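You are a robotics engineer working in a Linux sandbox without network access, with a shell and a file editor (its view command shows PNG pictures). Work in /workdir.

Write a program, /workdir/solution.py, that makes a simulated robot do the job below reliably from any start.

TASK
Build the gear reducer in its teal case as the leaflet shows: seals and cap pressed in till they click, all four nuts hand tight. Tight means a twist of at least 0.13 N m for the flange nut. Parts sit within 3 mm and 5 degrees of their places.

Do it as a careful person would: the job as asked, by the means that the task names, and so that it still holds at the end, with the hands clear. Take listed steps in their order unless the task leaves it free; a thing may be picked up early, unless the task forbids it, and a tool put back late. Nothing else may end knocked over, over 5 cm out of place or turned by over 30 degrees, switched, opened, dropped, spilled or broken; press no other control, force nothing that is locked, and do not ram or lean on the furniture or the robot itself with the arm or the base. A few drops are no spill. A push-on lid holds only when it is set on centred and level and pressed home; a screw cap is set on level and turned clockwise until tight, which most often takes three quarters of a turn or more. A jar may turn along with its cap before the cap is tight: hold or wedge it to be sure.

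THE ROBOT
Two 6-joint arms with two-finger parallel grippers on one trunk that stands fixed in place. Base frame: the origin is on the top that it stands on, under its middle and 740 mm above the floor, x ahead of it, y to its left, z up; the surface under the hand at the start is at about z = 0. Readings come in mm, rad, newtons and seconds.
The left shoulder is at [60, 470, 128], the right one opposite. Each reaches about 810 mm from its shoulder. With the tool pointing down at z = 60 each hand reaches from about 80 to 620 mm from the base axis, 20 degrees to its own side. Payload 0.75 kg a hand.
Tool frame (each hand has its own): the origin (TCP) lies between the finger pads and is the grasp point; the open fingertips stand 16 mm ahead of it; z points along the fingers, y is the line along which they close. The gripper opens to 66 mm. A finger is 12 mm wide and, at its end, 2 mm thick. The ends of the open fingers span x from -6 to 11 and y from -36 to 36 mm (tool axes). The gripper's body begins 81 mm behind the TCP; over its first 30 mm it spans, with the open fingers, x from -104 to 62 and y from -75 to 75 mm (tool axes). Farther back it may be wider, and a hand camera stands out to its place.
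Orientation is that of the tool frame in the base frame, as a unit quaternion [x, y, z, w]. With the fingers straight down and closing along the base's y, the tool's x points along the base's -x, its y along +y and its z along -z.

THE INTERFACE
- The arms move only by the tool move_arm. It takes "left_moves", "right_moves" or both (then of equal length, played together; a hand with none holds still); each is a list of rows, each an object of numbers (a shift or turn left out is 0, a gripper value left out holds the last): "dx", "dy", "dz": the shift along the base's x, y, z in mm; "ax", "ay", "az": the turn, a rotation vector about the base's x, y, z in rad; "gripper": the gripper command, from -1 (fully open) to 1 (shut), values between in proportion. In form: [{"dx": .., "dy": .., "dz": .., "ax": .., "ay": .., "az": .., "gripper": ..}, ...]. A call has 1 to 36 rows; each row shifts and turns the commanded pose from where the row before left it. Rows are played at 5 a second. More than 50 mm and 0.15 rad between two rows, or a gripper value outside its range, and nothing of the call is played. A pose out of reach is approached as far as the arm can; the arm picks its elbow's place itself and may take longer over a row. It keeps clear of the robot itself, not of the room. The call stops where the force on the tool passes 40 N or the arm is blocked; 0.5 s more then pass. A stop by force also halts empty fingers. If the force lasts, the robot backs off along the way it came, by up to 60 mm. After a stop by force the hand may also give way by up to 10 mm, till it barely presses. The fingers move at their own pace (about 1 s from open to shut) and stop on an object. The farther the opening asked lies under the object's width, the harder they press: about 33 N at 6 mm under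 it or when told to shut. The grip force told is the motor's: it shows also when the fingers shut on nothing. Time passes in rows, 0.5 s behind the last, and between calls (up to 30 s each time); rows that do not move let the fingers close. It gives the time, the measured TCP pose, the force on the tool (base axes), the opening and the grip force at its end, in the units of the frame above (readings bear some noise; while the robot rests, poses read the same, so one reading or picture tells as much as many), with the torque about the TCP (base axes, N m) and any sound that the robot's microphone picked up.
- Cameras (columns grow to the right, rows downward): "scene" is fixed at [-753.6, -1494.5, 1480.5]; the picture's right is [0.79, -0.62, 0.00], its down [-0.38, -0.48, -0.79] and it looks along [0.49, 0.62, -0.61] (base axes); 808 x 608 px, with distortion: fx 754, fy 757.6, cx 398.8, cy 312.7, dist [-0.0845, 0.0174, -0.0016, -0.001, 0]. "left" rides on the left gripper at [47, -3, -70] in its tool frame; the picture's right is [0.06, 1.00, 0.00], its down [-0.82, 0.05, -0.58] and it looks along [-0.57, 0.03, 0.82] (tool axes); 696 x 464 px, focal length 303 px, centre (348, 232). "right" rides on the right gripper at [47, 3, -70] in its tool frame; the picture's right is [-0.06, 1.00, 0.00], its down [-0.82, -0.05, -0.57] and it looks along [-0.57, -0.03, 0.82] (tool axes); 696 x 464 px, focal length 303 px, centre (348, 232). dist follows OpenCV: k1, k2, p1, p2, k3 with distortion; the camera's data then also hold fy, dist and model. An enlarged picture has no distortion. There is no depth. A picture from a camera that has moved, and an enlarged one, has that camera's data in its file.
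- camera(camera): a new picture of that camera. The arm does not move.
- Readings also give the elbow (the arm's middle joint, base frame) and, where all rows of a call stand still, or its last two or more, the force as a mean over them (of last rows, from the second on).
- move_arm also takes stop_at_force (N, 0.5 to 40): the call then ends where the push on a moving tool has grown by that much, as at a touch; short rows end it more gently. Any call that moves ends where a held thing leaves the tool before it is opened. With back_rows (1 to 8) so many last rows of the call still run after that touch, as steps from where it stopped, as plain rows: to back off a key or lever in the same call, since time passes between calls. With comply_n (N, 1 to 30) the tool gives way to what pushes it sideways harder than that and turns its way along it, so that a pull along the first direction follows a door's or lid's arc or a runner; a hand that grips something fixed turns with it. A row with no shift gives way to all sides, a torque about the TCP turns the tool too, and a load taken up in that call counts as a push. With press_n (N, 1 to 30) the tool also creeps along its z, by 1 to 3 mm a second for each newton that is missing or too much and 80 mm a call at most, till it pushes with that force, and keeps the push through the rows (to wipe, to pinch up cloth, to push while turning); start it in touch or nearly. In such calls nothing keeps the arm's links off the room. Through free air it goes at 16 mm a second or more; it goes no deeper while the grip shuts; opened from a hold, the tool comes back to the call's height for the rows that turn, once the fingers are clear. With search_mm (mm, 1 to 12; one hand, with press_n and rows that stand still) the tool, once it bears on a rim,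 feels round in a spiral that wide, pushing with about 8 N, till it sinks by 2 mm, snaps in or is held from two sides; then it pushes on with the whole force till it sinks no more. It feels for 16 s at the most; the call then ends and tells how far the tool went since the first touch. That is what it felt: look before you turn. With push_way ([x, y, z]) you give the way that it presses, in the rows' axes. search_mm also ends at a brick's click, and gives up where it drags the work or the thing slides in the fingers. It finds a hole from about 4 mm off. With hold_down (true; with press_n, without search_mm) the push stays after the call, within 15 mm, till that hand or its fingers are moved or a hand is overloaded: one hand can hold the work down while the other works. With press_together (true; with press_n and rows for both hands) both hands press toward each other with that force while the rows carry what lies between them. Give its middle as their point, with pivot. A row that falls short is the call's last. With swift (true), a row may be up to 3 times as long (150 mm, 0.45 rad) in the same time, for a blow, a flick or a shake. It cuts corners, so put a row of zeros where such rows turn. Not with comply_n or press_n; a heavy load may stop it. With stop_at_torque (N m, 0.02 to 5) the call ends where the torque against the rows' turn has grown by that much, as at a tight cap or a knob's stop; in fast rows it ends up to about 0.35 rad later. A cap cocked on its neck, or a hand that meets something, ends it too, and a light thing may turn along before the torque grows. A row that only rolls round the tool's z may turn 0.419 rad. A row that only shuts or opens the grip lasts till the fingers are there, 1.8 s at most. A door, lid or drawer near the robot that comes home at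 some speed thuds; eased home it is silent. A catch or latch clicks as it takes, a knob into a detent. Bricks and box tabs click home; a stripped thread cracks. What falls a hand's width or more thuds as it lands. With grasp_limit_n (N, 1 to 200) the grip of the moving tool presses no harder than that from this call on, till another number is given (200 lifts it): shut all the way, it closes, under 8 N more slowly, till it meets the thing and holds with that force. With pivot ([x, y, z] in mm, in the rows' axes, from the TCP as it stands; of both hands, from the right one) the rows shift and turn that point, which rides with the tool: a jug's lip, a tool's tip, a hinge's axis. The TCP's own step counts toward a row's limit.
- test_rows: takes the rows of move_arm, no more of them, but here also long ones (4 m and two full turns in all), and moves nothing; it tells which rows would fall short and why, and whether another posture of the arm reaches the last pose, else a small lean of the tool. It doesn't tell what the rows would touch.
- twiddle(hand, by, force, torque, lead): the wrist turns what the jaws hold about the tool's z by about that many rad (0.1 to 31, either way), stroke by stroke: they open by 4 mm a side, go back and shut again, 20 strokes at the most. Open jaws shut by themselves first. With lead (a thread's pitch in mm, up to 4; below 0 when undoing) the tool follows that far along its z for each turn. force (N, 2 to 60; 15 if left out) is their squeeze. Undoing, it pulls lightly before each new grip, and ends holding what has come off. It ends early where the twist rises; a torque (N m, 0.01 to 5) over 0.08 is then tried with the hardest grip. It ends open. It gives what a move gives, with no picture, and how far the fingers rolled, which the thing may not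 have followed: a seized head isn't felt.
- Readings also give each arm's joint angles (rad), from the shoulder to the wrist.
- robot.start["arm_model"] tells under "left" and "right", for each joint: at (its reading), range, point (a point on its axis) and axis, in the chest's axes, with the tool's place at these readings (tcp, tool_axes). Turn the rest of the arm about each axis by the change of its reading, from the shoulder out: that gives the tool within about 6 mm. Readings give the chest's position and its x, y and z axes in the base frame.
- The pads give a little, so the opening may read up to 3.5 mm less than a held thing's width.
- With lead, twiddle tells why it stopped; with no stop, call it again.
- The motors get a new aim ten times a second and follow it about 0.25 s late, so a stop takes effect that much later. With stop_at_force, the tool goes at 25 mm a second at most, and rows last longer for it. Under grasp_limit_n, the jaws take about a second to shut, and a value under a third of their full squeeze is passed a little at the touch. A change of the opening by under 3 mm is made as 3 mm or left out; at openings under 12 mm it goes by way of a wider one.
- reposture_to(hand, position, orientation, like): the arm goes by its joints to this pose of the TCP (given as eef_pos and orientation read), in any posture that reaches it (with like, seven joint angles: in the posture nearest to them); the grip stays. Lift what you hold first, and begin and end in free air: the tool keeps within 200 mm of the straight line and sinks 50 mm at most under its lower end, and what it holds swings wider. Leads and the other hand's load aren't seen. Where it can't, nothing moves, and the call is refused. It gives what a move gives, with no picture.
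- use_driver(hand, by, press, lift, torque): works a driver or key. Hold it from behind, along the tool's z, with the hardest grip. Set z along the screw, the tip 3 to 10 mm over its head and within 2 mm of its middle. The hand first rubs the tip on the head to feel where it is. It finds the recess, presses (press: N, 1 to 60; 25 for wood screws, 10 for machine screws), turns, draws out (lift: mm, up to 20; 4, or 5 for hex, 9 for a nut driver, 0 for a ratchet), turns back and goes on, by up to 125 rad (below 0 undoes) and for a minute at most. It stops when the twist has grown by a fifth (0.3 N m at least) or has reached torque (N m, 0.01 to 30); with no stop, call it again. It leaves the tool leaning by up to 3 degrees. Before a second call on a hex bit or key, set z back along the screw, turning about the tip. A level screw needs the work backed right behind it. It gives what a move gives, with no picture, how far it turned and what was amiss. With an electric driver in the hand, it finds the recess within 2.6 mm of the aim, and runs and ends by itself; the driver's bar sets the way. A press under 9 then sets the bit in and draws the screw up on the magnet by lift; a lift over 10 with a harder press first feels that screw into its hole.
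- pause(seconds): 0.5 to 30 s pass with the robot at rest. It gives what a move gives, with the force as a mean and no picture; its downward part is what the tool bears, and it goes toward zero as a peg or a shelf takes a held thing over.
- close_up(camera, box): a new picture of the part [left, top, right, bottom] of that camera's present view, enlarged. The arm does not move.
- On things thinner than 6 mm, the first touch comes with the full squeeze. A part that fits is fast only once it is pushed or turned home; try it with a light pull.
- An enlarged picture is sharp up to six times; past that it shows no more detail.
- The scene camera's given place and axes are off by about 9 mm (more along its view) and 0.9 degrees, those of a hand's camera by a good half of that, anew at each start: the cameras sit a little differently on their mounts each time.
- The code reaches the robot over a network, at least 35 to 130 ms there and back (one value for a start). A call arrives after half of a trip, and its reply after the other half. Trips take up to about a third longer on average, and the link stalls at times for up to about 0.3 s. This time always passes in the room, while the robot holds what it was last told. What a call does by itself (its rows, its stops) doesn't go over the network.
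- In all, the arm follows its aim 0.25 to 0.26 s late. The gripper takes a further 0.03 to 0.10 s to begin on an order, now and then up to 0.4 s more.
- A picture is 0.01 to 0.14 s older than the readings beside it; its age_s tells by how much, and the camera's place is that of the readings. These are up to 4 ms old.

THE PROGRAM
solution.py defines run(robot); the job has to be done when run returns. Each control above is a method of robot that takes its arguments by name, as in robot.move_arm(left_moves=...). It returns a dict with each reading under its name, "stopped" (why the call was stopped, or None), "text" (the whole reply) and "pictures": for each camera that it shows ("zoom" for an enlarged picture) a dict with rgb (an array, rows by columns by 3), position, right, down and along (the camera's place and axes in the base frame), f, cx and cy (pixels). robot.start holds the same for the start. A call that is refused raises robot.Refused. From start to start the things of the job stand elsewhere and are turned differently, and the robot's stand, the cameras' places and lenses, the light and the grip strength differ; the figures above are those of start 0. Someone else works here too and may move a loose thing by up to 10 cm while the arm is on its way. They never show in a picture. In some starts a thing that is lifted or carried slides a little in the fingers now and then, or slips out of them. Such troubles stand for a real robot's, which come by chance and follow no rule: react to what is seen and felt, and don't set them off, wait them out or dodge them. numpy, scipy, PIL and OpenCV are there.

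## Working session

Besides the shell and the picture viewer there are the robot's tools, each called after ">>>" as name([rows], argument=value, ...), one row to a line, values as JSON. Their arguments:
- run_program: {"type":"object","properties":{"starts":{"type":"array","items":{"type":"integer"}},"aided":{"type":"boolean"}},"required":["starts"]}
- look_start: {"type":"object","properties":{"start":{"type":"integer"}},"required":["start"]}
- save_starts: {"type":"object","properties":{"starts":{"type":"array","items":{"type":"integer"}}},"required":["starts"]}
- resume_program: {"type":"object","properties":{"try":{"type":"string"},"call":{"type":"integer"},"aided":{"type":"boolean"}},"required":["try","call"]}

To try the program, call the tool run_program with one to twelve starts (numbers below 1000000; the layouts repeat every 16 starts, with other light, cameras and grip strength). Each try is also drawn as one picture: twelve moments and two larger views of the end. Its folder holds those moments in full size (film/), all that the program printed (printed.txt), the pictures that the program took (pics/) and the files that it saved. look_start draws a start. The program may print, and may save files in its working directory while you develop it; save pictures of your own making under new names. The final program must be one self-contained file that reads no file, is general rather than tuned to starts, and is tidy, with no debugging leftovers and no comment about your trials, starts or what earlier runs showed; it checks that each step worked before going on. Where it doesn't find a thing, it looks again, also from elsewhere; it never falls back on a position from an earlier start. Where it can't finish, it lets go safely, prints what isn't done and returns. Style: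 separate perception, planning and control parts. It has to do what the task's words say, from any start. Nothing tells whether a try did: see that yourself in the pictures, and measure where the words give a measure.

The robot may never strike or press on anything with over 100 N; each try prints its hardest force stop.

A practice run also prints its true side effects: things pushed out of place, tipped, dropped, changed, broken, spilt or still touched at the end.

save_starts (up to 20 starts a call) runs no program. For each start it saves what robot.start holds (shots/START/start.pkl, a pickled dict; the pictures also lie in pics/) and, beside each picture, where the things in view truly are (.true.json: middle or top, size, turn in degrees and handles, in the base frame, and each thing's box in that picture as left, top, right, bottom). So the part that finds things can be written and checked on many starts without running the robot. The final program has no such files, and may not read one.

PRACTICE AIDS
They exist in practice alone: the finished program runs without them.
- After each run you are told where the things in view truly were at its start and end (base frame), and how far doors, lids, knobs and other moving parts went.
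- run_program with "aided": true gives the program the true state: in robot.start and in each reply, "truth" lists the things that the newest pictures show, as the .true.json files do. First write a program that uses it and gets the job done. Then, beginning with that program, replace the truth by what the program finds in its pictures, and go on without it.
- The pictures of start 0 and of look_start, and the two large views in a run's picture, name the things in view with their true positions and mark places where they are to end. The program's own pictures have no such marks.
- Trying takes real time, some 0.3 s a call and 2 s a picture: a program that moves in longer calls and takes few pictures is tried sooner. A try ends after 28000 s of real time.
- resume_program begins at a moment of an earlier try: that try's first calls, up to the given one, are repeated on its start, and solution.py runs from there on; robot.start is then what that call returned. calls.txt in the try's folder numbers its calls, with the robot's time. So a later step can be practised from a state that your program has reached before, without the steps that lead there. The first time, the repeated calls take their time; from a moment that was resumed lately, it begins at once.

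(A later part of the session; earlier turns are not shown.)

```bash
cd /workdir; cat src/g_scene.py src/g_survey.py
```

```text
# ======================================================================================
# PERCEPTION: colours and the case
# ======================================================================================

TABLE_TINT = np.float32([0.13, 0.33])


def tints(view):
    """A view's cues with the table's brightness taken as 0 and the colour cast taken out."""
    sample = view.cues[::4, ::4][view.hidden[::4, ::4] == 0]
    table = TABLE_TINT
    for width in (0.2, 0.1, 0.07):
        near = sample[(abs(sample[:, 1:] - table) < width).all(1) & (sample[:, 0] > 4.0)]
        if len(near) < 50:
            return view.cues - np.float32([4.9, 0, 0])
        table = np.median(near[:, 1:], axis=0)
    return view.cues - np.float32(np.r_[np.median(near[:, 0]), table - TABLE_TINT])


def blobs(mask):
    """The pixels of each connected patch of a mask, the largest first."""
    count, labels, stats, _ = cv2.connectedComponentsWithStats(mask.astype(np.uint8))
    order = 1 + np.argsort(-stats[1:, cv2.CC_STAT_AREA])
    return [np.argwhere(labels == label)[:, ::-1].astype(float) for label in order[:30]]


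def spot_case(views):
    """Roughly where the case stands: its floor is the largest reddish patch."""
    best, best_area = None, 1500.0
    for view in views:
        tint = tints(view)
        for pixels in blobs((tint[..., 1] > 0.42) & (tint[..., 2] < 0.45) & (view.hidden == 0))[:1]:
            points = view.on_level(pixels, FLOOR)
            area = (view.depth(points) ** 3).sum() / view.f ** 2 / (view.eye[2] - FLOOR)
            if area > best_area:
                best, best_area = points.mean(0) * (1, 1, 0), area
    return best


def search_case(view, rough, spins, reach):
    """Fits the empty case in a view whose camera may be some degrees off."""
    starts = []
    for spin in spins:
        frame = best_shifts(view, empty_case, spun(rough, spin), reach, 3)[0]
        starts.append(fit_shape(view, empty_case, frame, spread(10, 3, spin=8), [7, 6, 4, 3]))
    frame = max(starts, key=lambda fit: fit.matched).pose
    tilts = [nudged(frame, np.r_[0, 0, 0, tilt]) for tilt in 0.06 * np.array([0 * X, X, -X, Y, -Y])]
    fits = [fit_shape(view, empty_case, best_shifts(view, empty_case, tilted, 8, 2)[0], spread(10, 3), [5, 4, 3, 2, 1.5, 1, 1])
            for tilted in tilts]
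    return max(fits, key=lambda fit: fit.matched)


def fit_fingers(view, reach):
    """Finds the hand's own fingers in its picture, as a pose of the tool."""
    def shape(_eye):
        return finger_outline(view.opening)

    view.hidden[:] = 0
    starts = [view.tool]
    if reach:
        starts = [best_shifts(view, shape, shifted(view.tool, depth * view.pose[:3, 2]), reach, 1)[0] for depth in (-8, 0, 8)]
    fits = [fit_shape(view, shape, start, spread(6, 0.4), [4, 3, 2, 1, 0.5, 0.5], faint=0.15) for start in starts]
    return max(fits, key=lambda fit: fit.matched)


# ======================================================================================
# PERCEPTION: measuring parts
# ======================================================================================

FINE_REACHES = [1.5, 1.0, 0.8, 0.6, 0.5]


def best_spin(view, shape, frame, period, count):
    """Turns a shape about its axis to where its edges match best."""
    def score(turned):
        outline = seen_outline(view, shape, turned)
        return edge_score(view, outline, *view.normals(outline), 1.5) if len(outline) > 8 else -1

    return max((spun(frame, angle) for angle in np.arange(count) * period / count), key=score)


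def measure_on_table(view, item, reach):
    """Fits a part that stands within reach of where it is thought to be."""
    part, fits = item.part, []
    middle = carry(item.pose, 0.6 * part.height * Z)
    for frame in best_shifts(view, part, item.pose, reach, max(0.8, reach / 14), 3):
        seen = view.on_level(view.project(middle + frame[:3, 3] - item.place), middle[2])
        frame = shifted(item.pose, seen - middle)
        if part.fold > 1:
            frame = best_spin(view, part, frame, 2 * np.pi / part.fold, 8)
        fits.append(fit_shape(view, part, frame, spread(3, 0.3, 1.5, 5), [2.5] * (part.fold == 1 or not item.upright) + FINE_REACHES))
    return max(fits, key=lambda fit: fit.matched)


def measure_in_hand(view, part, expected):
    """Fits a held part. The pads let it slide along them and pitch, but hardly anything else."""
    axes, pads = np.kron(np.eye(2), view.tool[:3, :3]), carry(view.tool, [PAD, 0, TIP - 3])
    prior = np.diag(np.r_[2.5, 0.6, 2.5, rad([1.0, 3.0, 2.0])] ** 2)
    lever = moved_origin(expected[:3, 3] - pads)
    prior = lever @ axes @ prior @ axes.T @ lever.T
    fits = [fit_shape(view, part, expected, prior, FINE_REACHES, start)
            for start in [expected] + best_shifts(view, part, expected, 7, 0.7, 2)]
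    for pitch in rad([5, -5, 10, -10, 16, -16, 23, -23]):
        if max(fit.share for fit in fits) < 0.6:
            start = best_shifts(view, part, turned_about(expected, pads, pitch * view.tool[:3, 1]), 9, 0.7)[0]
            fits.append(fit_shape(view, part, start, prior, FINE_REACHES))
    return max(fits, key=lambda fit: fit.matched)


def measure_in_seat(view, part, shape, seat):
    """Fits a part that has been set on its seat. It may stand too high or be cocked."""
    prior = spread(0.7, 6, 4, 4)
    starts = [raised(seat, height) for height in (0, 3, 7, 12)]
    starts += [nudged(seat, np.r_[0.22 * part.radius * Z, 0.22 * way]) for way in radial(np.arange(6) * np.pi / 3)]
    fits = []
    for start in starts:
        if part.fold > 1:
            start = best_spin(view, shape, start, 2 * np.pi / part.fold, 8)
        fits.append(fit_shape(view, shape, start, prior, FINE_REACHES))
        if fits[-1].share > 0.7:
            break
    return max(fits, key=lambda fit: fit.matched)


def measure_key(view, shaft):
    """How clearly the hollow shaft's key shows, and the shaft's pose with its x through the key."""
    frame = fit_shape(view, HOLLOW_SHAFT, shaft, spread(1.5, 0.5, 1, 0.01), FINE_REACHES).pose
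    angles = heading(carry(inverse(frame), view.eye)) + rad(np.arange(-52, 52.1, 0.5))
    scores = mark_scores(view, KEY, [spun(frame, angle) for angle in angles])
    return scores.max(), spun(shaft, angles[scores.argmax()])


def measure_keyway(view, wheel):
    """How clearly the wheel's keyway shows, and the wheel's pose turned tooth by tooth until its x lies in it."""
    frames = [spun(wheel, tooth * 2 * np.pi / WHEEL.fold) for tooth in range(WHEEL.fold)]
    scores = mark_scores(view, KEYWAY, frames)
    return scores.max() / np.sort(scores)[-4], frames[scores.argmax()]


def measure_assembly(view, bench, held=()):
    """Where the case appears to be from the arm's present posture."""
    shape = bench.assembly(view.eye, held)
    lever = moved_origin(bench.case.place - view.tool[:3, 3])
    prior = lever @ spread(1.5, 0.3) @ lever.T
    return fit_shape(view, shape, bench.case.pose, prior, [3, 2, 1.5, 1, 0.7, 0.7])

# ======================================================================================
# PERCEPTION: finding the things on the bench
# ======================================================================================


DOUBTFUL, CERTAIN = 0.2, 0.7


def ramp(values, zero, one):
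    return np.clip((values - zero) / (one - zero), 0, 1)


def colour_maps(view):
    """How much each pixel of a view is of each colour, from 0 to 255."""
    tint = tints(view)
    light, red, yellow = np.moveaxis(tint, -1, 0)
    rough = cv2.GaussianBlur(abs(tint - cv2.GaussianBlur(tint, (0, 0), 3)).sum(-1), (0, 0), 2.5)
    maps = {"table": ramp(abs(red - 0.135), 0.09, 0.05) * ramp(abs(yellow - 0.335), 0.14, 0.08)
            * ramp(light, -0.9, -0.6) * ramp(rough, 0.16, 0.08),
            "red": cv2.dilate(ramp(red, 0.28, 0.45), np.ones((5, 5))),
            "green": cv2.dilate(ramp(red, -0.05, -0.18) * ramp(yellow, 0.25, 0.38), np.ones((5, 5))),
            "grey": cv2.dilate(ramp(yellow, 0.26, 0.16) * ramp(abs(red - 0.04), 0.14, 0.08) * ramp(light, -1.1, -0.7), np.ones((3, 3))),
            "yellow": ramp(yellow, 0.65, 0.85),
            "bronze": ramp(yellow, 0.38, 0.5) * ramp(red, -0.05, 0.05) * ramp(light, -0.8, -0.5),
            "teal": ramp(red, -0.15, -0.3) * ramp(yellow, 0.25, 0.1),
            "black": ramp(light, -0.6, -0.9) * ramp(yellow, 0.28, 0.2),
            "dim": ramp(light, -0.35, -0.75),
            "pale": ramp(yellow, 0.29, 0.23) * ramp(abs(red - 0.05), 0.08, 0.05) * ramp(light, -0.35, -0.15),
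            "rough": ramp(rough, 0.07, 0.2)}
    return {name: cv2.pyrDown((255 * values).astype(np.uint8)) for name, values in maps.items()}


class Chart:
    """The bench as seen from straight above, put together from many views, for any height."""
    CORNER, CELL, SHAPE = np.array([0.0, -620.0]), 2.0, (620, 370)

    def __init__(self, views):
        self.views, self.layers = views, {}
        self.colours = [colour_maps(view) for view in views]
        self.weights = []
        for view in views:
            pixels = np.stack(np.meshgrid(*(np.arange(0, size, 2) for size in view.hidden.shape[::-1])), -1)
            self.weights.append((view.shows(pixels) * np.maximum(-unit(view.ray(pixels))[..., 2], 0) ** 10).astype(np.float32))

    def place(self, cell):
        return np.r_[self.CORNER + self.CELL * np.asarray(cell), 0]

    def layer(self, colour, z):
        """How much of a colour lies on the level z. A half stands for what no view shows."""
        z = 8 * round(z / 8)
        if (colour, z) not in self.layers:
            total, weight = np.full(self.SHAPE, 0.0005, np.float32), np.full(self.SHAPE, 0.001, np.float32)
            for view, colours, weights in zip(self.views, self.colours, self.weights):
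                lens = np.array([[view.f, 0, view.centre[0]], [0, view.f, view.centre[1]], [0, 0, 2]])
                warp = lens @ view.pose[:3, :3].T @ np.c_[self.CELL * X, self.CELL * Y, self.place((0, 0)) + z * Z - view.eye]
                both = cv2.warpPerspective(np.dstack([weights * colours[colour] / 255, weights]), warp, self.SHAPE[::-1],
                                           flags=cv2.INTER_LINEAR | cv2.WARP_INVERSE_MAP)
                total, weight = total + both[..., 0], weight + both[..., 1]
            self.layers[colour, z] = (255 * total / weight).astype(np.uint8)
        return self.layers[colour, z]

    def match(self, swatches):
        """How well swatches fit at each cell, from 0 to 1."""
        score = 1.0
        for colour, points in swatches:
            total = np.zeros(self.SHAPE, np.float32)
            for point in points:
                slide = np.float32([[1, 0, -round(point[0] / self.CELL)], [0, 1, -round(point[1] / self.CELL)]])
                total += cv2.warpAffine(self.layer(colour.split()[-1], point[2]), slide, self.SHAPE[::-1],
                                        flags=cv2.INTER_NEAREST, borderValue=128)
            share = total / (255 * len(points))
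            score = score * (0.05 + 0.95 * (1 - share if colour.startswith("not") else share))
        return score ** (1 / len(swatches))

    def proposals(self, part, tilt):
        """The places where a part's colours fit best, as (score, pose)."""
        swatches = fallen_swatches(part) if tilt else part.swatches
        spins = np.arange(0, 360, 12) if tilt else np.arange(0, 360 / part.fold, 6) if part.fold in (1, 2) else [0]
        best, best_spin = np.zeros(self.SHAPE, np.float32), np.zeros(self.SHAPE)
        for spin in rad(spins):
            score = self.match([(colour, carry(part.resting(tilt, spin), points)) for colour, points in swatches])
            best_spin[score > best], best = spin, np.maximum(best, score)
        rows, columns = np.nonzero((best >= cv2.dilate(best, np.ones((15, 15)))) & (best > 0.5))
        order = np.argsort(-best[rows, columns])
        return [(float(best[row, column]), shifted(part.resting(tilt, best_spin[row, column]), self.place((column, row))))
                for row, column in zip(rows[order], columns[order])]


def fallen_swatches(part):
    """A shaft that lies on its side covers the table along its axis and leaves it bare beside it."""
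    heights = np.linspace(4, part.height - 4, 12)
    radii = [max(tube.outer for tube in part.pieces if tube.low - 3 <= z <= tube.high + 3) for z in heights]
    sides = np.array([[0, side * radius, z] for z, radius in zip(heights, radii) for side in (1, -1)])
    return [("not table", np.vstack([heights[:, None] * Z, sides * (1, 0.7, 1)])), ("rough", sides * (1, 0.9, 1)),
            ("not rough", np.array([-14 * Z, (part.height + 14) * Z])), ("table", sides[::2] + 12 * Y), ("table", sides[1::2] - 12 * Y)]


def clearest_views(views, bench, item):
    """The views that show most of a thing, and from nearest above."""
    def worth(view):
        points = item.hull[::3]
        shown = view.shows(view.project(points)) & ~bench.covers(points, view.eye)
        return (shown.mean() > 0.6) * shown.mean() ** 3 * view.f / length(item.place - view.eye) * unit(view.eye - item.place)[2] ** 2

    ranked = sorted(((worth(view), index) for index, view in enumerate(views)), reverse=True)
    return [views[index] for value, index in ranked[:3] if value > 0.4 * ranked[0][0] > 0]


def confirm(views, bench, item):
    """Fits a thing's edges where it is thought to be. Gives how well they agree and its pose."""
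    fits = [measure_on_table(view, item, 6) for view in clearest_views(views, bench, item)]
    if not fits:
        return 0.0, item.pose
    return np.mean([fit.share for fit in fits]), max(fits, key=lambda fit: fit.matched).pose


def find(chart, bench, part):
    """The likeliest free place of a part, or None. Its colours propose places and its edges confirm one."""
    best, best_belief = None, DOUBTFUL
    for tilt in (0, *part.tumbles):
        items = ((score, Item(part, raised(frame, bench.ground(part, frame)))) for score, frame in chart.proposals(part, tilt))
        for score, item in islice(((score, item) for score, item in items if bench.has_room_for(item)), 14):
            if best_belief > min(CERTAIN, np.sqrt(score)):
                break
            share, item.pose = confirm(chart.views, bench, item)
            item.why = (score, share)
            if np.sqrt(score) * share > best_belief:
                best, best_belief = item, np.sqrt(score) * share
    return best
```

```bash
cd /workdir; cat src/h_plan.py src/k_hand.py
```

```text
# ======================================================================================
# PLANNING: tool poses and reach
# ======================================================================================

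SIDES = {"left": 1, "right": -1}


def tool_axes(facing, lean=0.0):
    """A tool that points down, its camera looking towards 'facing' and its tip leaning that way."""
    return turn(facing * Z) @ turn(-lean * Y) @ TOOL_DOWN


def elbow_room(arm, tool):
    """How far an elbow may still swing out to the left, where the wall is."""
    q = arm.solve(tool)
    elbow = arm.shoulder[1] + arm.upper * np.sin(q[1] + arm.crook) * np.sin(q[0])
    return abs(arm.shoulder[1]) + 30 - elbow


def reachable(arm, tool, spare=20.0):
    """Whether an arm takes a pose with length to spare, inside its ranges, clear of its shoulder and with its elbow in."""
    if arm.stretch(tool) < spare:
        return False
    q = arm.solve(tool)
    in_range = (q > arm.low + 0.15).all() and (q < arm.high - 0.15).all() and abs(q[3]) < 1.2 and q[4] > 0.25
    body = carry(tool, [0, 0, -95]) - arm.shoulder
    apart = body[2] > 85 or length(body[:2]) > (156 if abs(q[5]) < 0.2 else 190)
    return in_range and apart and elbow_room(arm, tool) > 0


def within_reach(arm, tool, spare=14.0, point=(0, 0, 0)):
    """A tool swung about one of its points as far as the arm's reach and its elbow ask."""
    axis = np.cross(radial(heading(tool[:3, 3] - arm.shoulder)), Z)
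    for _ in range(90):
        way = 1 if arm.stretch(tool) < spare else -1 if elbow_room(arm, tool) < -5 else 0
        if not way:
            break
        tool = turned_about(tool, carry(tool, point), way * rad(0.5) * axis)
    return tool


def viewpoint(hand, target, distance, swing=0.0, lean=0.0):
    """A tool pose from which the camera sees a target clear of the fingers."""
    mount = hand.calibration.mount(hand.camera)
    local = mount[:3, 3] + distance * np.array([-np.sin(rad(17)), 0, np.cos(rad(17))])
    outward = heading(target - hand.arm.shoulder)
    axes = tool_axes(outward + swing, lean)
    for _ in range(30):
        if hand.arm.stretch(pose(target - axes @ local, axes)) >= 20:
            break
        axes = turn(rad(2) * np.cross(radial(outward), Z)) @ axes
    return pose(target - axes @ local, axes)


# ======================================================================================
# PLANNING: grasps
# ======================================================================================

LEANS = rad([0, 4, -4, 8, -8, 12, -12, 16, -16, 20, -20, 25, -25, 30, -30])
FACINGS = rad(np.arange(0, 360, 10))


def box_points(low, high, pitch):
    grids = np.meshgrid(*(np.linspace(a, b, int((b - a) / pitch) + 2) for a, b in zip(low, high)))
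    points = np.stack(grids, -1).reshape(-1, 3)
    return points[((points == low) | (points == high)).any(1)]


def finger_points():
    """Points on a finger, with y counted from its pad."""
    layers = []
    for z in np.r_[TIP:-30:-4, -34:-81:-9]:
        low, high = (np.interp(-z, [-TIP, 20, 50], edge) for edge in ([-2.5, -16, -26], [9, 14, 17]))
        layers.append(box_points((low, 0, z), (high, min(42, 2 + 0.575 * (TIP - z)), z), 6 if z > -30 else 10))
    return np.unique(np.vstack(layers), axis=0)


FINGER_POINTS = finger_points()
BODY_POINTS = np.vstack([box_points((-25, -75, -111), (35, 75, -81), 11), box_points((42, -15, -100), (66, 15, -66), 9),
                         box_points((-104, -22, -140), (-55, 22, -92), 11)])


def hand_points(opening):
    return np.vstack([(FINGER_POINTS + opening / 2 * Y) * (1, side, 1) for side in (1, -1)] + [BODY_POINTS])


def grasp_pose(grip, facing, lean):
    """The tool's pose in the frame of the part that it grips."""
    axes, depth = tool_axes(facing, lean), (grip.high - grip.low) / 2
    middle = np.r_[grip.centre, grip.low + depth] + grip.aside * axes[:, 1]
    return pose(middle - axes @ [PAD, 0, TIP - depth], axes)


@dataclass
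class Seat:
    """Where a part is to go."""
    pose: np.ndarray
    rims: tuple                 # the heights above it at which the part may catch on its way down
    release: float = 0.0        # the fingers get no farther than this above it
    keyed: bool = False         # whether the part's turn about its axis matters
    hosts: tuple = ()           # things that the fingertips may touch
    twists: tuple = (0.0,)      # turns to try where it catches

    @property
    def entry(self):
        return self.rims[0]


@dataclass
class Hold:
    """How a hand takes a part: the tool's facing in the part's frame at the pick and at the seat."""
    side: str
    grip: Grip
    lean: float
    taken: float
    set_down: float
    merit: float

    @property
    def grasp(self):
        return grasp_pose(self.grip, self.taken, self.lean)


def rate_tool(arm, tool, rise, points, clearance):
    """The merit of working at a tool pose that is reached from so far above."""
    if not (reachable(arm, tool, 18) and reachable(arm, raised(tool, rise), 12)):
        return -np.inf
    room = clearance(carry(tool, points))
    if room < 1.0:
        return -np.inf
    return 8 * np.log(room) - 0.12 * max(0.0, 50 - arm.stretch(tool)) - 0.8 * arm.solve(tool)[5] ** 2


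def plan_hold(bench, arms, item, seat):
    """The best way for one hand to take a part to a seat, or None."""
    at_pick, at_seat = bench.clearance([item]), bench.clearance([item, *seat.hosts])
    best = None
    for grip in item.part.grips:
        opened, loosened = hand_points(grip.width + 2 * grip.room), hand_points(grip.width + 3)
        takes = np.array(grip.facings) if grip.facings else FACINGS
        sets = takes if seat.keyed else FACINGS
        for lean in LEANS:
            toll = 0.35 * np.degrees(abs(lean)) + (6 if grip.aside else 0)
            if best and best.merit > 16 * np.log(12) - toll:
                break
            for side, arm in arms.items():
                placed = np.array([rate_tool(arm, raised(seat.pose, seat.release) @ grasp_pose(grip, facing, lean),
                                             seat.entry - seat.release + 10, loosened, at_seat) for facing in sets])
                if not np.isfinite(placed).any():
                    continue
                picked = np.array([rate_tool(arm, item.pose @ grasp_pose(grip, facing, lean), 25, opened, at_pick)
                                   for facing in takes])
                take, put = ((picked + placed).argmax(),) * 2 if seat.keyed else (picked.argmax(), placed.argmax())
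                merit = picked[take] + placed[put] - toll
                if np.isfinite(merit) and (best is None or merit > best.merit):
                    best = Hold(side, grip, lean, takes[take], sets[put], merit)
    return best


def plan_press(bench, arms, item, spans):
    """A hand, its pose and its opening for pressing on a part's top with both fingertips."""
    clearance, best, best_merit = bench.clearance([item]), None, -np.inf
    for span in spans:
        points, grip = hand_points(span), Grip(span, item.part.height, item.part.height)
        for lean in LEANS:
            for side, arm in arms.items():
                for facing in FACINGS:
                    tool = item.pose @ raised(grasp_pose(grip, facing, lean), 5 * abs(np.sin(lean)))
                    merit = rate_tool(arm, tool, 20, points, clearance) - 0.7 * np.degrees(abs(lean))
                    if merit > best_merit:
                        best, best_merit = (side, tool, span), merit
            if best_merit > 8 * np.log(12) - 0.7 * np.degrees(abs(lean)):
                break
    return best

# ======================================================================================
# CONTROL: the arms
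# ======================================================================================

ROW_KEYS = ("dx", "dy", "dz", "ax", "ay", "az")
WIDEST = 66.0
FINGERTIPS = np.array([PAD, 0, TIP])
# How widely each joint's resting place scatters from move to move.
SCATTER = np.array([1.7, 1.5, 4.0, 1.9, 3.5, 2.4]) / 1000
# Joint steps too small to be worth starting: the other joints make up for them.
STICKING = np.array([0.4, 13.0, 1.0, 1.0, 0.8, 1.5]) / 1000


def joint_play(arm, q):
    """Half the play that friction leaves between each joint and its command."""
    span = length((arm.tool(q)[:3, 3] - arm.shoulder)[:2])
    return np.array([2.6, 2 + 0.03 * span, 6.5, 3.2, 2.5, 2.4]) / 1000


class Link:
    """The robot with its newest readings."""

    def __init__(self, robot):
        self.robot, self.readings = robot, robot.start

    def call(self, name, **arguments):
        self.readings = getattr(self.robot, name)(**arguments)
        return self.readings

    def picture(self, camera, box=None):
        reply = self.robot.camera(camera=camera) if box is None else self.robot.close_up(camera=camera, box=box)
        return reply["pictures"][camera if box is None else "zoom"]


class Hand:
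    """An arm with its gripper and camera. Its goals are true poses of the tool."""

    def __init__(self, link, side, calibration):
        self.link, self.side, self.calibration = link, side, calibration
        self.arm = calibration.arms[side]
        self.lose_course()
        self.camera = View(link.readings["pictures"][side], side, self.read, self.opening)

    def _reading(self, name):
        return self.link.readings[f"{self.side}_{name}"]

    @property
    def read(self):
        return pose(self._reading("eef_pos"), Rotation.from_quat(self._reading("orientation")).as_matrix())

    @property
    def tool(self):
        return self.calibration.tool(self.side, self.read)

    @property
    def opening(self):
        return self._reading("gripper_width")

    @property
    def force(self):
        return np.array(self._reading("wrist_force"))

    # ---- pictures

    def _view(self, picture):
        return self.calibration.place(View(picture, self.side, self.read, self.opening))

    def look(self, points=None):
        """A picture, enlarged to hold these points if any are given."""
        if points is None:
            return self._view(self.link.picture(self.side))
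        camera, size = self.camera, np.array(self.camera.rgb.shape[1::-1])
        camera.pose = self.tool @ self.calibration.mount(camera)
        pixels = np.clip(camera.project(points), 0, size)
        half = size / 2 * np.clip((np.ptp(pixels, axis=0) / size).max(), 1 / 6, 1)
        middle = np.clip((pixels.min(0) + pixels.max(0)) / 2, half, size - half)
        return self._view(self.link.picture(self.side, [int(edge) for edge in np.r_[middle - half, middle + half]]))

    def look_wide(self):
        """All that lies under and ahead of the hand, enlarged twice."""
        height, width = self.camera.rgb.shape[:2]
        return self._view(side_by_side(*(self.link.picture(self.side, [left, 0, left + width // 2, height // 2])
                                         for left in (0, width // 2))))

    # ---- where the joints rest, their scatter apart

    def lose_course(self):
        self.course, self.doubt = self.arm.solve(self.read), np.full(6, 0.02 ** 2)
        self.bearing = np.zeros(6)      # the way that each joint last moved
        self.sag = np.zeros(6)          # how far each joint's command lies beyond it, play apart

    def correct_course(self):
        """A Kalman step with the readings of a hand that touches nothing."""
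        surprise = self.arm.solve(self.read) - self.course
        doubt = np.maximum(self.doubt, surprise ** 2 - 4 * SCATTER ** 2)
        gain = doubt / (doubt + SCATTER ** 2)
        self.course, self.sag, self.doubt = self.course + gain * surprise, self.sag - gain * surprise, doubt * (1 - gain)

    @property
    def aim(self):
        """Where the tool would rest if it touched nothing."""
        return self.calibration.tool(self.side, self.arm.tool(self.course))

    # ---- motions

    def _joint_path(self, goals, pace, point):
        """Joint angles, row by row, along straight legs. A wide turn follows the joints' own way."""
        path, start = [], self.arm.tool(self.course)
        for goal in goals:
            end = self.calibration.reading_for(self.side, goal)
            q_start, q_end = self.arm.solve(start), self.arm.solve(end)
            step, roll = difference(end, start), abs(q_end - q_start)[5]
            count = int(np.ceil(max(length(step[:3]) / pace, max(length(step[3:]), roll) / 0.135, 1e-6)))
            for share in np.arange(1, count + 1) / count:
                tool = nudged(start, share * step)
                if max(length(step[3:]), roll) > 0.6:
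                    tool[:3, :3] = self.arm.tool(q_start + share * (q_end - q_start))[:3, :3]
                path.append(self.arm.solve(within_reach(self.arm, tool, 8, point)))
            start = end
        return path

    def _rows(self, path, point):
        """Rows that lead the joints along a path, taking up their play where they turn back."""
        now, bearing, moving = self.course, self.bearing, np.zeros(6, bool)
        rows, command = [], self.arm.tool(now + self.sag + bearing * joint_play(self.arm, now))
        for q in path:
            going = np.ones(6, bool)
            for joint in (1, 2, 3, 0, 4, 5):
                step = q[joint] - now[joint]
                going[joint] = abs(step) > STICKING[joint] or moving[joint] and step * bearing[joint] > 0
                if not going[joint]:
                    q = self.arm.with_joints_held(q, now, ~going, point)
            bearing = np.where(going, np.sign(q - now), bearing)
            now, moving, last = q, moving | going, command
            command = self.arm.tool(now + self.sag + bearing * joint_play(self.arm, now))
            step = difference(command, last)
            count = int(np.ceil(max(length(step[:3]) / 49.5, length(step[3:]) / 0.148, 1e-6)))
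            rows += [dict(zip(ROW_KEYS, map(float, step / count))) for _ in range(count)]
        self.doubt = self.doubt + (0.025 * length(now - self.course)) ** 2 + (0.25 * SCATTER) ** 2
        self.doubt += (0.15 * (bearing - self.bearing) * joint_play(self.arm, now)) ** 2
        self.course, self.bearing = now, bearing
        return rows

    def play(self, rows, **options):
        """Plays rows. Gives why they were stopped, or None."""
        for first in range(0, len(rows), 36):
            stopped = self.link.call("move_arm", **{f"{self.side}_moves": rows[first:first + 36]}, **options)["stopped"]
            if stopped:
                self.lose_course()
                return stopped
        return None

    def move(self, *goals, point=FINGERTIPS, pace=45.0, opening=None, touch=False, **options):
        """Moves through the goals. 'point' rides on the tool and is kept on its course most exactly."""
        rows = self._rows(self._joint_path(goals, pace, point), point) + [{"dz": 0.0}] * 2
        if opening is not None:
            rows[0]["gripper"] = self._grip_value(opening)
        stopped = self.play(rows, **options)
        if not (stopped or touch):
            self.correct_course()
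        return stopped

    def travel(self, goal, level, **options):
        """Goes up to a level, across and down to the goal."""
        ends = [within_reach(self.arm, raised(end, level - end[2, 3])) for end in (self.aim, goal) if end[2, 3] < level - 5]
        if self.move(*ends, goal, **options):
            raise Trouble(f"the {self.side} arm was stopped on its way")

    def settle(self, goal, point=FINGERTIPS, sideways=1.0, upward=1.5, tries=3):
        """Moves in free air until a point that rides on the tool is where the goal puts it."""
        for _ in range(tries):
            miss = carry(goal, point) - carry(self.tool, point)
            if length(miss[:2]) < sideways and abs(miss[2]) < upward:
                return
            self.move(goal, point=point, pace=12)

    def above(self, goal):
        return (carry(self.tool, FINGERTIPS) - carry(goal, FINGERTIPS))[2]

    def descend(self, goal):
        """Lowers the fingers to where they may touch something. Tells whether they got there."""
        self.move(goal, pace=7, touch=True)
        if 1.0 < abs(self.above(goal)) < 4:
            self.move(raised(goal, -0.8 * self.above(goal)), touch=True)
        return self.above(goal) < 1.8

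    @property
    def clicked(self):
        return any(word in line for line in self.link.readings["text"].splitlines() if line.startswith("heard")
                   for word in ("snap", "click"))

    def bear_down(self, force):
        """Pushes down harder and harder, up to a force or a click, and eases off. Tells whether it clicked."""
        depth, clicked = 0.0, False
        while not clicked and self.force[2] < force and depth < 1.6 * force:
            step = float(np.clip(0.7 * (force - self.force[2]), 3, 12))
            if self.play([{"dz": -step / 3}] * 3 + [{"dz": 0.0}] * 2):
                return self.clicked
            depth, clicked = depth + step, self.clicked
            note("   bear", depth, self.force, self.tool[:3, 3])
        if depth:
            self.play([{"dz": depth / 4}] * 4)
        return clicked

    @staticmethod
    def _grip_value(opening):
        return float(np.clip(1 - 2 * opening / WIDEST, -1, 1))

    def grip(self, opening, **options):
        """Sets the fingers and waits for them."""
        self.play([{"gripper": self._grip_value(opening)}], **options)
        return self.opening
```

```bash
cd /workdir; cat src/l_cell.py src/m_skills.py; cat dev/exp1.py dev/exp5.py
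```

```text
# ======================================================================================
# CONTROL: looking round and calibrating
# ======================================================================================

CLEAR_LEVEL = 165.0
# Where each hand stops to look at the bench, and how far it leans forward there.
SWEEPS = {"left": [(380, 140, 0.15), (250, 130, -0.03), (110, 150, -0.1), (250, 340, -0.08), (440, 340, 0.0)],
          "right": [(390, -130, 0.15), (250, -120, -0.03), (110, -140, -0.1), (150, -340, -0.1), (280, -400, -0.05),
                    (380, -290, 0.0), (440, -420, 0.0), (540, -330, 0.15)]}


class Cell:
    """The two hands and what is known of their surroundings."""

    def __init__(self, robot):
        self.link = Link(robot)
        chest = np.array(robot.start["chest position"])
        self.calibration = Calibration({side: Kinematics(robot.start["arm_model"][side], chest) for side in SIDES})
        self.hands = {side: Hand(self.link, side, self.calibration) for side in SIDES}

    @property
    def case(self):
        return self.calibration.case()

    def park(self, hand):
        """Takes a hand to its own side, out of the other one's way."""
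        goal = pose([330, hand.arm.shoulder[1] * 0.88, 260], tool_axes(0))
        if length(difference(goal, hand.tool)[:3]) > 30:
            hand.travel(goal, CLEAR_LEVEL + 30)

    def take(self, side):
        """Gives one hand the bench."""
        self.park(self.hands["left" if side == "right" else "right"])
        return self.hands[side]

    def calibrate_fingers(self, hand):
        for index, opening in enumerate((WIDEST, 48, 32)):
            hand.grip(opening)
            view = hand.look(carry(hand.tool, [[20, -48, TIP], [-30, 48, 0]]))
            fit = fit_fingers(view, 0 if index else 14)
            if fit.share < 0.5 or not self.calibration.learn_fingers(view, fit):
                raise Trouble(f"the {hand.side} camera does not show its fingers as expected")

    def sweep(self, hand):
        """Pictures of one half of the bench from high up."""
        views = []
        for x, y, lean in SWEEPS[hand.side]:
            hand.travel(within_reach(hand.arm, pose([x, y, 290], tool_axes(0, lean))), CLEAR_LEVEL, opening=WIDEST)
            views.append(hand.look_wide())
        return views

    def calibrate_arm(self, hand, spins):
        """Looks at the empty case in several postures and learns the arm's errors from it."""
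        learned = 0
        postures = [(250, 0, 0), (235, -0.9, 0.1), (250, -0.4, 0.45), (235, 0.9, 0.1), (300, 0.4, -0.15), (225, 0, 0.2)]
        for distance, swing, lean in postures:
            hand.travel(viewpoint(hand, carry(self.case, [0, -12, 40]), distance, swing, lean), CLEAR_LEVEL - 25)
            view = hand.look()
            if learned:
                start = best_shifts(view, empty_case, self.case, 8, 2)[0]
                fit = fit_shape(view, empty_case, start, spread(10, 3), [4, 3, 2, 1.5, 1, 1])
            else:
                fit = search_case(view, self.case, spins, 60 if len(spins) > 1 else 36)
                if len(spins) > 1 and fit.share > 0.42:
                    self.calibration.rough_case = pose(self.case[:3, 3], turn(heading(fit.pose[:3, 0]) * Z))
            learned += fit.share > 0.42 and self.calibration.learn_case(view, fit)
            note("case", hand.side, round(fit.share, 2), learned)
        if learned < 3:
            raise Trouble(f"the {hand.side} camera does not find the case")

    def look_round(self):
        """Calibrates both arms and gives pictures of the whole bench."""
        views = []
        for side in SIDES:
            hand = self.take(side)
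            views += self.sweep(hand)
            self.calibrate_fingers(hand)
        rough = spot_case([self.calibration.place(view) for view in views])
        if rough is None:
            raise Trouble("the case is not in sight")
        self.calibration.rough_case = pose(rough)
        for side, spins in (("right", np.arange(0, 2 * np.pi, rad(15))), ("left", [0.0])):
            hand = self.take(side)
            hand.grip(WIDEST)
            self.calibrate_arm(hand, spins)
        return [self.calibration.place(view) for view in views]

# ======================================================================================
# CONTROL: handling parts
# ======================================================================================

# Where a part is tried, one after the other, when it does not enter its seat.
PECKS = np.vstack([np.zeros((3, 3)), (0.5 + 0.1 * np.arange(15))[:, None] * radial(2.4 * np.arange(15))])


class Slipped(Trouble):
    """A part is no longer between the fingers."""


def around(points, margin):
    return np.vstack([points + margin * way for way in (X, -X, Y, -Y)])


class Carrier:
    """A hand that deals with one part."""

    def __init__(self, cell, bench, item, hold):
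        self.bench, self.item, self.hold, self.grip = bench, item, hold, hold.grip
        self.hand = cell.take(hold.side)
        self.in_hand = inverse(hold.grasp)
        self.target, self.offset, self.aside = None, np.eye(4), np.zeros(3)

    @property
    def pose(self):
        return self.hand.tool @ self.in_hand

    @property
    def level(self):
        """The height at which the tool carries the part over everything."""
        return CLEAR_LEVEL - TIP + self.in_hand[2, 3]

    def sight(self, reach):
        """Measures the part where it stands."""
        view = self.hand.look(around(self.item.hull, reach + 4))
        fit = measure_on_table(view, self.item, reach)
        note("sight", self.item.part.name, round(fit.share, 2), deg(difference(fit.pose, self.item.pose)))
        if fit.share < 0.35:
            raise Trouble(f"the {self.item.part.name} is not where it was")
        self.item.pose = fit.pose

    def pick(self):
        hand, item, grip = self.hand, self.item, self.grip
        over = item.part.height - grip.low
        hand.travel(within_reach(hand.arm, raised(item.pose @ self.hold.grasp, over + 35)), CLEAR_LEVEL, opening=WIDEST)
        self.sight(9)
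        for _ in range(4):
            hand.move(raised(item.pose @ self.hold.grasp, over + 14), pace=20)
            hand.grip(WIDEST)
            self.sight(3)
            goal = item.pose @ self.hold.grasp
            hand.move(raised(goal, over + 5), pace=10, opening=grip.width + 2 * grip.room)
            hand.settle(raised(goal, over + 5), sideways=1.5, upward=2.5)
            if hand.descend(goal):
                break
            note("STALLED", deg(difference(hand.tool, goal)))
        else:
            raise Trouble(f"the fingers do not get round the {item.part.name}")
        note("at grasp", deg(difference(hand.tool, goal)))
        hand.grip(0, grasp_limit_n=grip.force)
        note("gripped", hand.opening, grip.width, deg(difference(hand.tool, goal)))
        self.in_hand = inverse(hand.tool) @ item.pose
        self.in_hand[1, 3] = inverse(self.hold.grasp)[1, 3]
        self.check_grip()
        hand.move(raised(hand.aim, 30), pace=12)

    def check_grip(self):
        if not -5 < self.hand.opening - self.grip.width < 3:
            raise Slipped(f"the {self.item.part.name} is not between the fingers")

    def measure(self):
        """Measures the part in the fingers."""
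        self.check_grip()
        view = self.hand.look(around(carry(self.pose, self.item.part.hull), 7))
        fit = measure_in_hand(view, self.item.part, self.pose)
        before = self.in_hand
        if fit.share > 0.3:
            self.in_hand = inverse(view.tool) @ fit.pose
        note("in hand", round(fit.share, 2), fit.matched, deg(difference(self.in_hand, before)), "from plan", deg(difference(self.in_hand, inverse(self.hold.grasp))))

    def measure_case(self):
        fit = measure_assembly(self.hand.look(), self.bench, [Item(self.item.part, self.pose)])
        self.offset = fit.pose @ inverse(self.bench.case.pose)
        note("case seen", round(fit.share, 2), fit.matched, deg(difference(self.offset @ self.target, self.target)))

    def goal(self, height):
        return shifted(self.offset @ self.target, height * Z + self.aside) @ inverse(self.in_hand)

    def go(self, height, **options):
        """Moves the part to a height above its seat."""
        stopped = self.hand.move(self.goal(height), point=self.in_hand[:3, 3], **options)
        note("   go %.1f" % height, self.aside[:2], deg(self.miss()), self.hand.force)
        return stopped

    def miss(self):
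        """The part's pose seen from its seat."""
        return difference(self.pose, self.offset @ self.target)

    @property
    def height(self):
        return self.miss()[2]

    def bring(self, seat):
        """Carries the part to just above the place where it enters its seat."""
        hand = self.hand
        self.target = spun(seat.pose, self.hold.set_down - self.hold.taken)
        self.measure()
        hand.travel(within_reach(hand.arm, self.goal(seat.entry + 60)), self.level, pace=40)
        self.measure()
        self.measure_case()
        self.go(seat.entry + 16, pace=12)
        self.measure()
        self.measure_case()
        self.go(seat.entry + 9, pace=8)

    def pass_rim(self, rim, twists, free):
        """Lowers the part lightly, at one place after the other, until it sinks past a rim."""
        target, aside = self.target, self.aside
        for attempt, peck in enumerate(PECKS):
            self.target, self.aside = spun(target, twists[attempt % len(twists)]), aside + peck
            if attempt or self.height > rim + 6:
                self.go(rim + 4, pace=5, touch=not free)
            if attempt % 2:
                self.measure()
            self.go(rim - 3.5, pace=2.5, touch=True)
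            if self.height < rim - 1.6:
                note("ENTERED", rim, attempt)
                return
        raise Trouble(f"the {self.item.part.name} does not enter its place")

    def insert(self, seat):
        for index, rim in enumerate(seat.rims):
            self.pass_rim(rim, seat.twists, index == 0)
        if self.height > seat.release + 1:
            self.go(seat.release, pace=4, touch=True)

    def let_go(self):
        """Opens as far as there is room, and lifts the fingers clear."""
        hand, grip = self.hand, self.grip
        clearance = self.bench.clearance([self.item])
        fitting = (room for room in np.arange(grip.room, 2.5, -1) if
                   clearance(carry(hand.tool, hand_points(grip.width + 2 * room))) > 1)
        hand.grip(grip.width + 2 * next(fitting, 2.5))
        hand.move(raised(hand.aim, 12), raised(hand.aim, max(40, STUD_TOP + 25 - hand.aim[2, 3])), pace=12)


def inspect(hand, bench, item):
    """How far a part is from its place in the case, as a step, or None if it is not seen there."""
    hand.grip(WIDEST)
    offset = measure_assembly(hand.look(), bench).pose @ inverse(bench.case.pose)
    view = hand.look(around(item.hull, 12))
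    fit = measure_in_seat(view, item.part, bench.uncovered(item), offset @ item.pose)
    miss = difference(fit.pose, offset @ item.pose)
    note("INSPECT", item.part.name, round(fit.share, 2), fit.matched, deg(miss))
    return miss if fit.share > 0.3 else None


def press(cell, bench, item, spans, force):
    """Presses on a part with both fingertips."""
    side, goal, span = plan_press(bench, cell.calibration.arms, item, spans)
    hand = cell.take(side)
    hand.travel(within_reach(hand.arm, raised(goal, 60)), CLEAR_LEVEL, opening=WIDEST)
    goal = measure_assembly(hand.look(), bench).pose @ inverse(bench.case.pose) @ goal
    hand.move(raised(goal, 22), pace=15, opening=span)
    hand.move(raised(goal, 14), pace=8)
    hand.move(raised(goal, -2), pace=4, touch=True)
    note("touched", side, span, deg(difference(hand.tool, goal)), hand.force)
    note("CLICK", hand.bear_down(force))
    hand.move(raised(goal, 25), raised(goal, 60), pace=12)
    return hand


def find_key(cell, shaft):
    """Looks round the hollow shaft for its key, and turns the shaft's frame to it."""
    hand = cell.take("right")

    def look_from(direction):
        hand.travel(within_reach(hand.arm, pose(shaft.place + (shaft.part.height + 35) * Z, tool_axes(direction + np.pi))), 0, opening=WIDEST)
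        return measure_key(hand.look(around(carry(shaft.pose, [10 * Z, 75 * Z]), 22)), shaft.pose)

    inward = heading(hand.arm.shoulder - shaft.place)
    sightings = [look_from(inward + swing) for swing in (-2.1, 0, 2.1)]
    note("key", [(round(s, 3), round(np.degrees(heading(f[:3, 0])))) for s, f in sightings])
    _, frame = max(sightings, key=lambda sighting: sighting[0])
    score, shaft.pose = look_from(inward + np.clip(wrap(heading(frame[:3, 0]) - inward), -2.7, 2.7))
    note("KEY", score, np.degrees(heading(shaft.pose[:3, 0])) + 90)

def best_item(cell, bench, part, seat):
    plans=[(plan_hold(bench, cell.calibration.arms, i, seat), i) for i in bench.loose if i.part is part]
    hold,item=max(plans,key=lambda p:p[0].merit if p[0] else -99)
    note('PLAN',part.name,item.place,hold.side,hold.grip.aside,np.degrees([hold.lean,hold.taken,hold.set_down]),hold.merit)
    return item,hold
def simple(cell,bench,part,seat,spans=(),force=0):
    DEV['tag']=part.name
    item,hold=best_item(cell,bench,part,seat)
    c=Carrier(cell,bench,item,hold); c.pick(); c.bring(seat); h=c.hand
    c.insert(seat); c.measure(); note('miss',deg(c.miss()))
    c.let_go()
    bench.loose.remove(item); item.pose=c.target; bench.fitted.append(item)
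    h.travel(within_reach(h.arm,raised(h.aim,25)),0)
    miss=inspect(h,bench,item); tell(part)
    for k in range(2):
        if spans and (force and not k or miss is None or miss[2]>2 or length(miss[3:5])>rad(4.5)):
            h=press(cell,bench,item,spans,force); miss=inspect(h,bench,item); tell(part)
    return c
def steps(cell,bench):
    B=bench; one=B.fitted_one; gear=tuple(np.array([0,.5,.25,-.25])*2*np.pi/14)
    yield lambda: simple(cell,B,LARGE_BEARING,Seat(B.in_case(OUTPUT,17),(6.9,),3),(36,))
    yield lambda: simple(cell,B,SMALL_BEARING,Seat(B.in_case(LAY,17),(6.9,),3),(24,16))
    yield lambda: simple(cell,B,SMALL_BEARING,Seat(B.in_case(INPUT,17),(6.9,),3),(24,16))
    yield lambda: simple(cell,B,HOLLOW_SHAFT,Seat(B.in_case(OUTPUT,18),(11,),0))
    yield lambda: find_key(cell,one(HOLLOW_SHAFT))
    yield lambda: simple(cell,B,WHEEL,Seat(raised(one(HOLLOW_SHAFT).pose,14),(74,19),0,True,(one(HOLLOW_SHAFT),),tuple(rad([0,0,3,-3,6,-6]))))
    yield lambda: simple(cell,B,SLEEVE,Seat(B.in_case(OUTPUT,58),(48,),2,False,(one(HOLLOW_SHAFT),)))
    yield lambda: simple(cell,B,LAYSHAFT,Seat(B.in_case(LAY,17.5),(15.5,10.5),0,twists=gear))
    yield lambda: simple(cell,B,PINION,Seat(B.in_case(INPUT,17.5),(16,10.5),0,twists=gear))
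    yield lambda: simple(cell,B,GASKET,Seat(B.in_case(0,RIM),(35.8,),4,True))
    yield lambda: simple(cell,B,COVER,Seat(B.in_case(0,RIM+2),(52.3,33.8),0,True,tuple(B.fitted[-3:])))
    yield lambda: simple(cell,B,LARGE_BEARING,Seat(B.in_case(OUTPUT,74.5),(31.5,),13,False,(one(COVER),)),(36,))
    yield lambda: simple(cell,B,SMALL_BEARING,Seat(B.in_case(LAY,75),(17.2,),13,False,(one(COVER),)),(22,))
    yield lambda: simple(cell,B,SMALL_BEARING,Seat(B.in_case(INPUT,75),(46.5,),13,False,(one(COVER),)),(22,))
    yield lambda: simple(cell,B,SMALL_SEAL,Seat(B.in_case(INPUT,86),(35.5,),4,False,(one(COVER),)),(24,),28)
    yield lambda: simple(cell,B,CAP,Seat(B.in_case(LAY,86),(6.2,),4,False,(one(COVER),)),(16,),28)
    yield lambda: simple(cell,B,LARGE_SEAL,Seat(B.in_case(OUTPUT,86),(20,),4,False,(one(COVER),)),(35,),28)
def run(robot):
    state=restore(robot)
    if state is None:
        cell=Cell(robot); DEV['tag']='round'; cell.look_round(); bench=true_bench(cell.case); done=0
        pickle.dump((cell.calibration.state,cell.calibration.covariance,cell.calibration.rough_case),open('cal.pkl','wb'))
        checkpoint((cell,bench,0),0)
    else: cell,bench,done=state
    for k,step in enumerate(steps(cell,bench)):
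        if done<=k<STOP:
            try: step()
            except Exception:
                note('FAILED',traceback.format_exc()); cell.hands['right'].look(); tell(); print('failed at',k); return
            checkpoint((cell,bench,k+1),k+1)
STOP=99

def run(robot):
    cell,B,done=restore(robot); one=B.fitted_one
    GASKET.grips=[Grip(7.4,-2.5,2,centre=(side*46.4,4.0),room=7,facings=(side*OUTSIDE.taper+np.pi/2,side*OUTSIDE.taper-np.pi/2)) for side in (1,-1)]
    seat=Seat(B.in_case(0,68),(35,),4,True)
    item,hold=best_item(cell,B,GASKET,seat)
    c=Carrier(cell,B,item,hold); h=c.hand; grip=hold.grip
    h.travel(raised(item.pose@hold.grasp,40),CLEAR_LEVEL,opening=WIDEST); c.sight(9); goal=item.pose@hold.grasp
    h.move(raised(goal,10),pace=10,opening=grip.width+15); h.settle(raised(goal,10)); h.descend(goal)
    def st(t): note(t,h.opening,cell.link.readings['left_gripper_force'])
    def see(): c.measure(); st('up'); tell(GASKET,999)
    for w in (7.4,7.3,7.2,7.1,7.1):
        h.grip(14); h.grip(w); st('ask %.2f'%w)
        if cell.link.readings['left_gripper_force']>1.2 and h.opening<7.6: break
    c.in_hand=inverse(h.tool)@item.pose
    h.move(raised(goal,30),pace=10); see()
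    cell.link.call('pause',seconds=10); see()
    c.bring(seat); see()
    c.go(39,pace=5); see(); c.go(30,pace=2.5,touch=True); see(); c.go(20,pace=2.5,touch=True); see()
```

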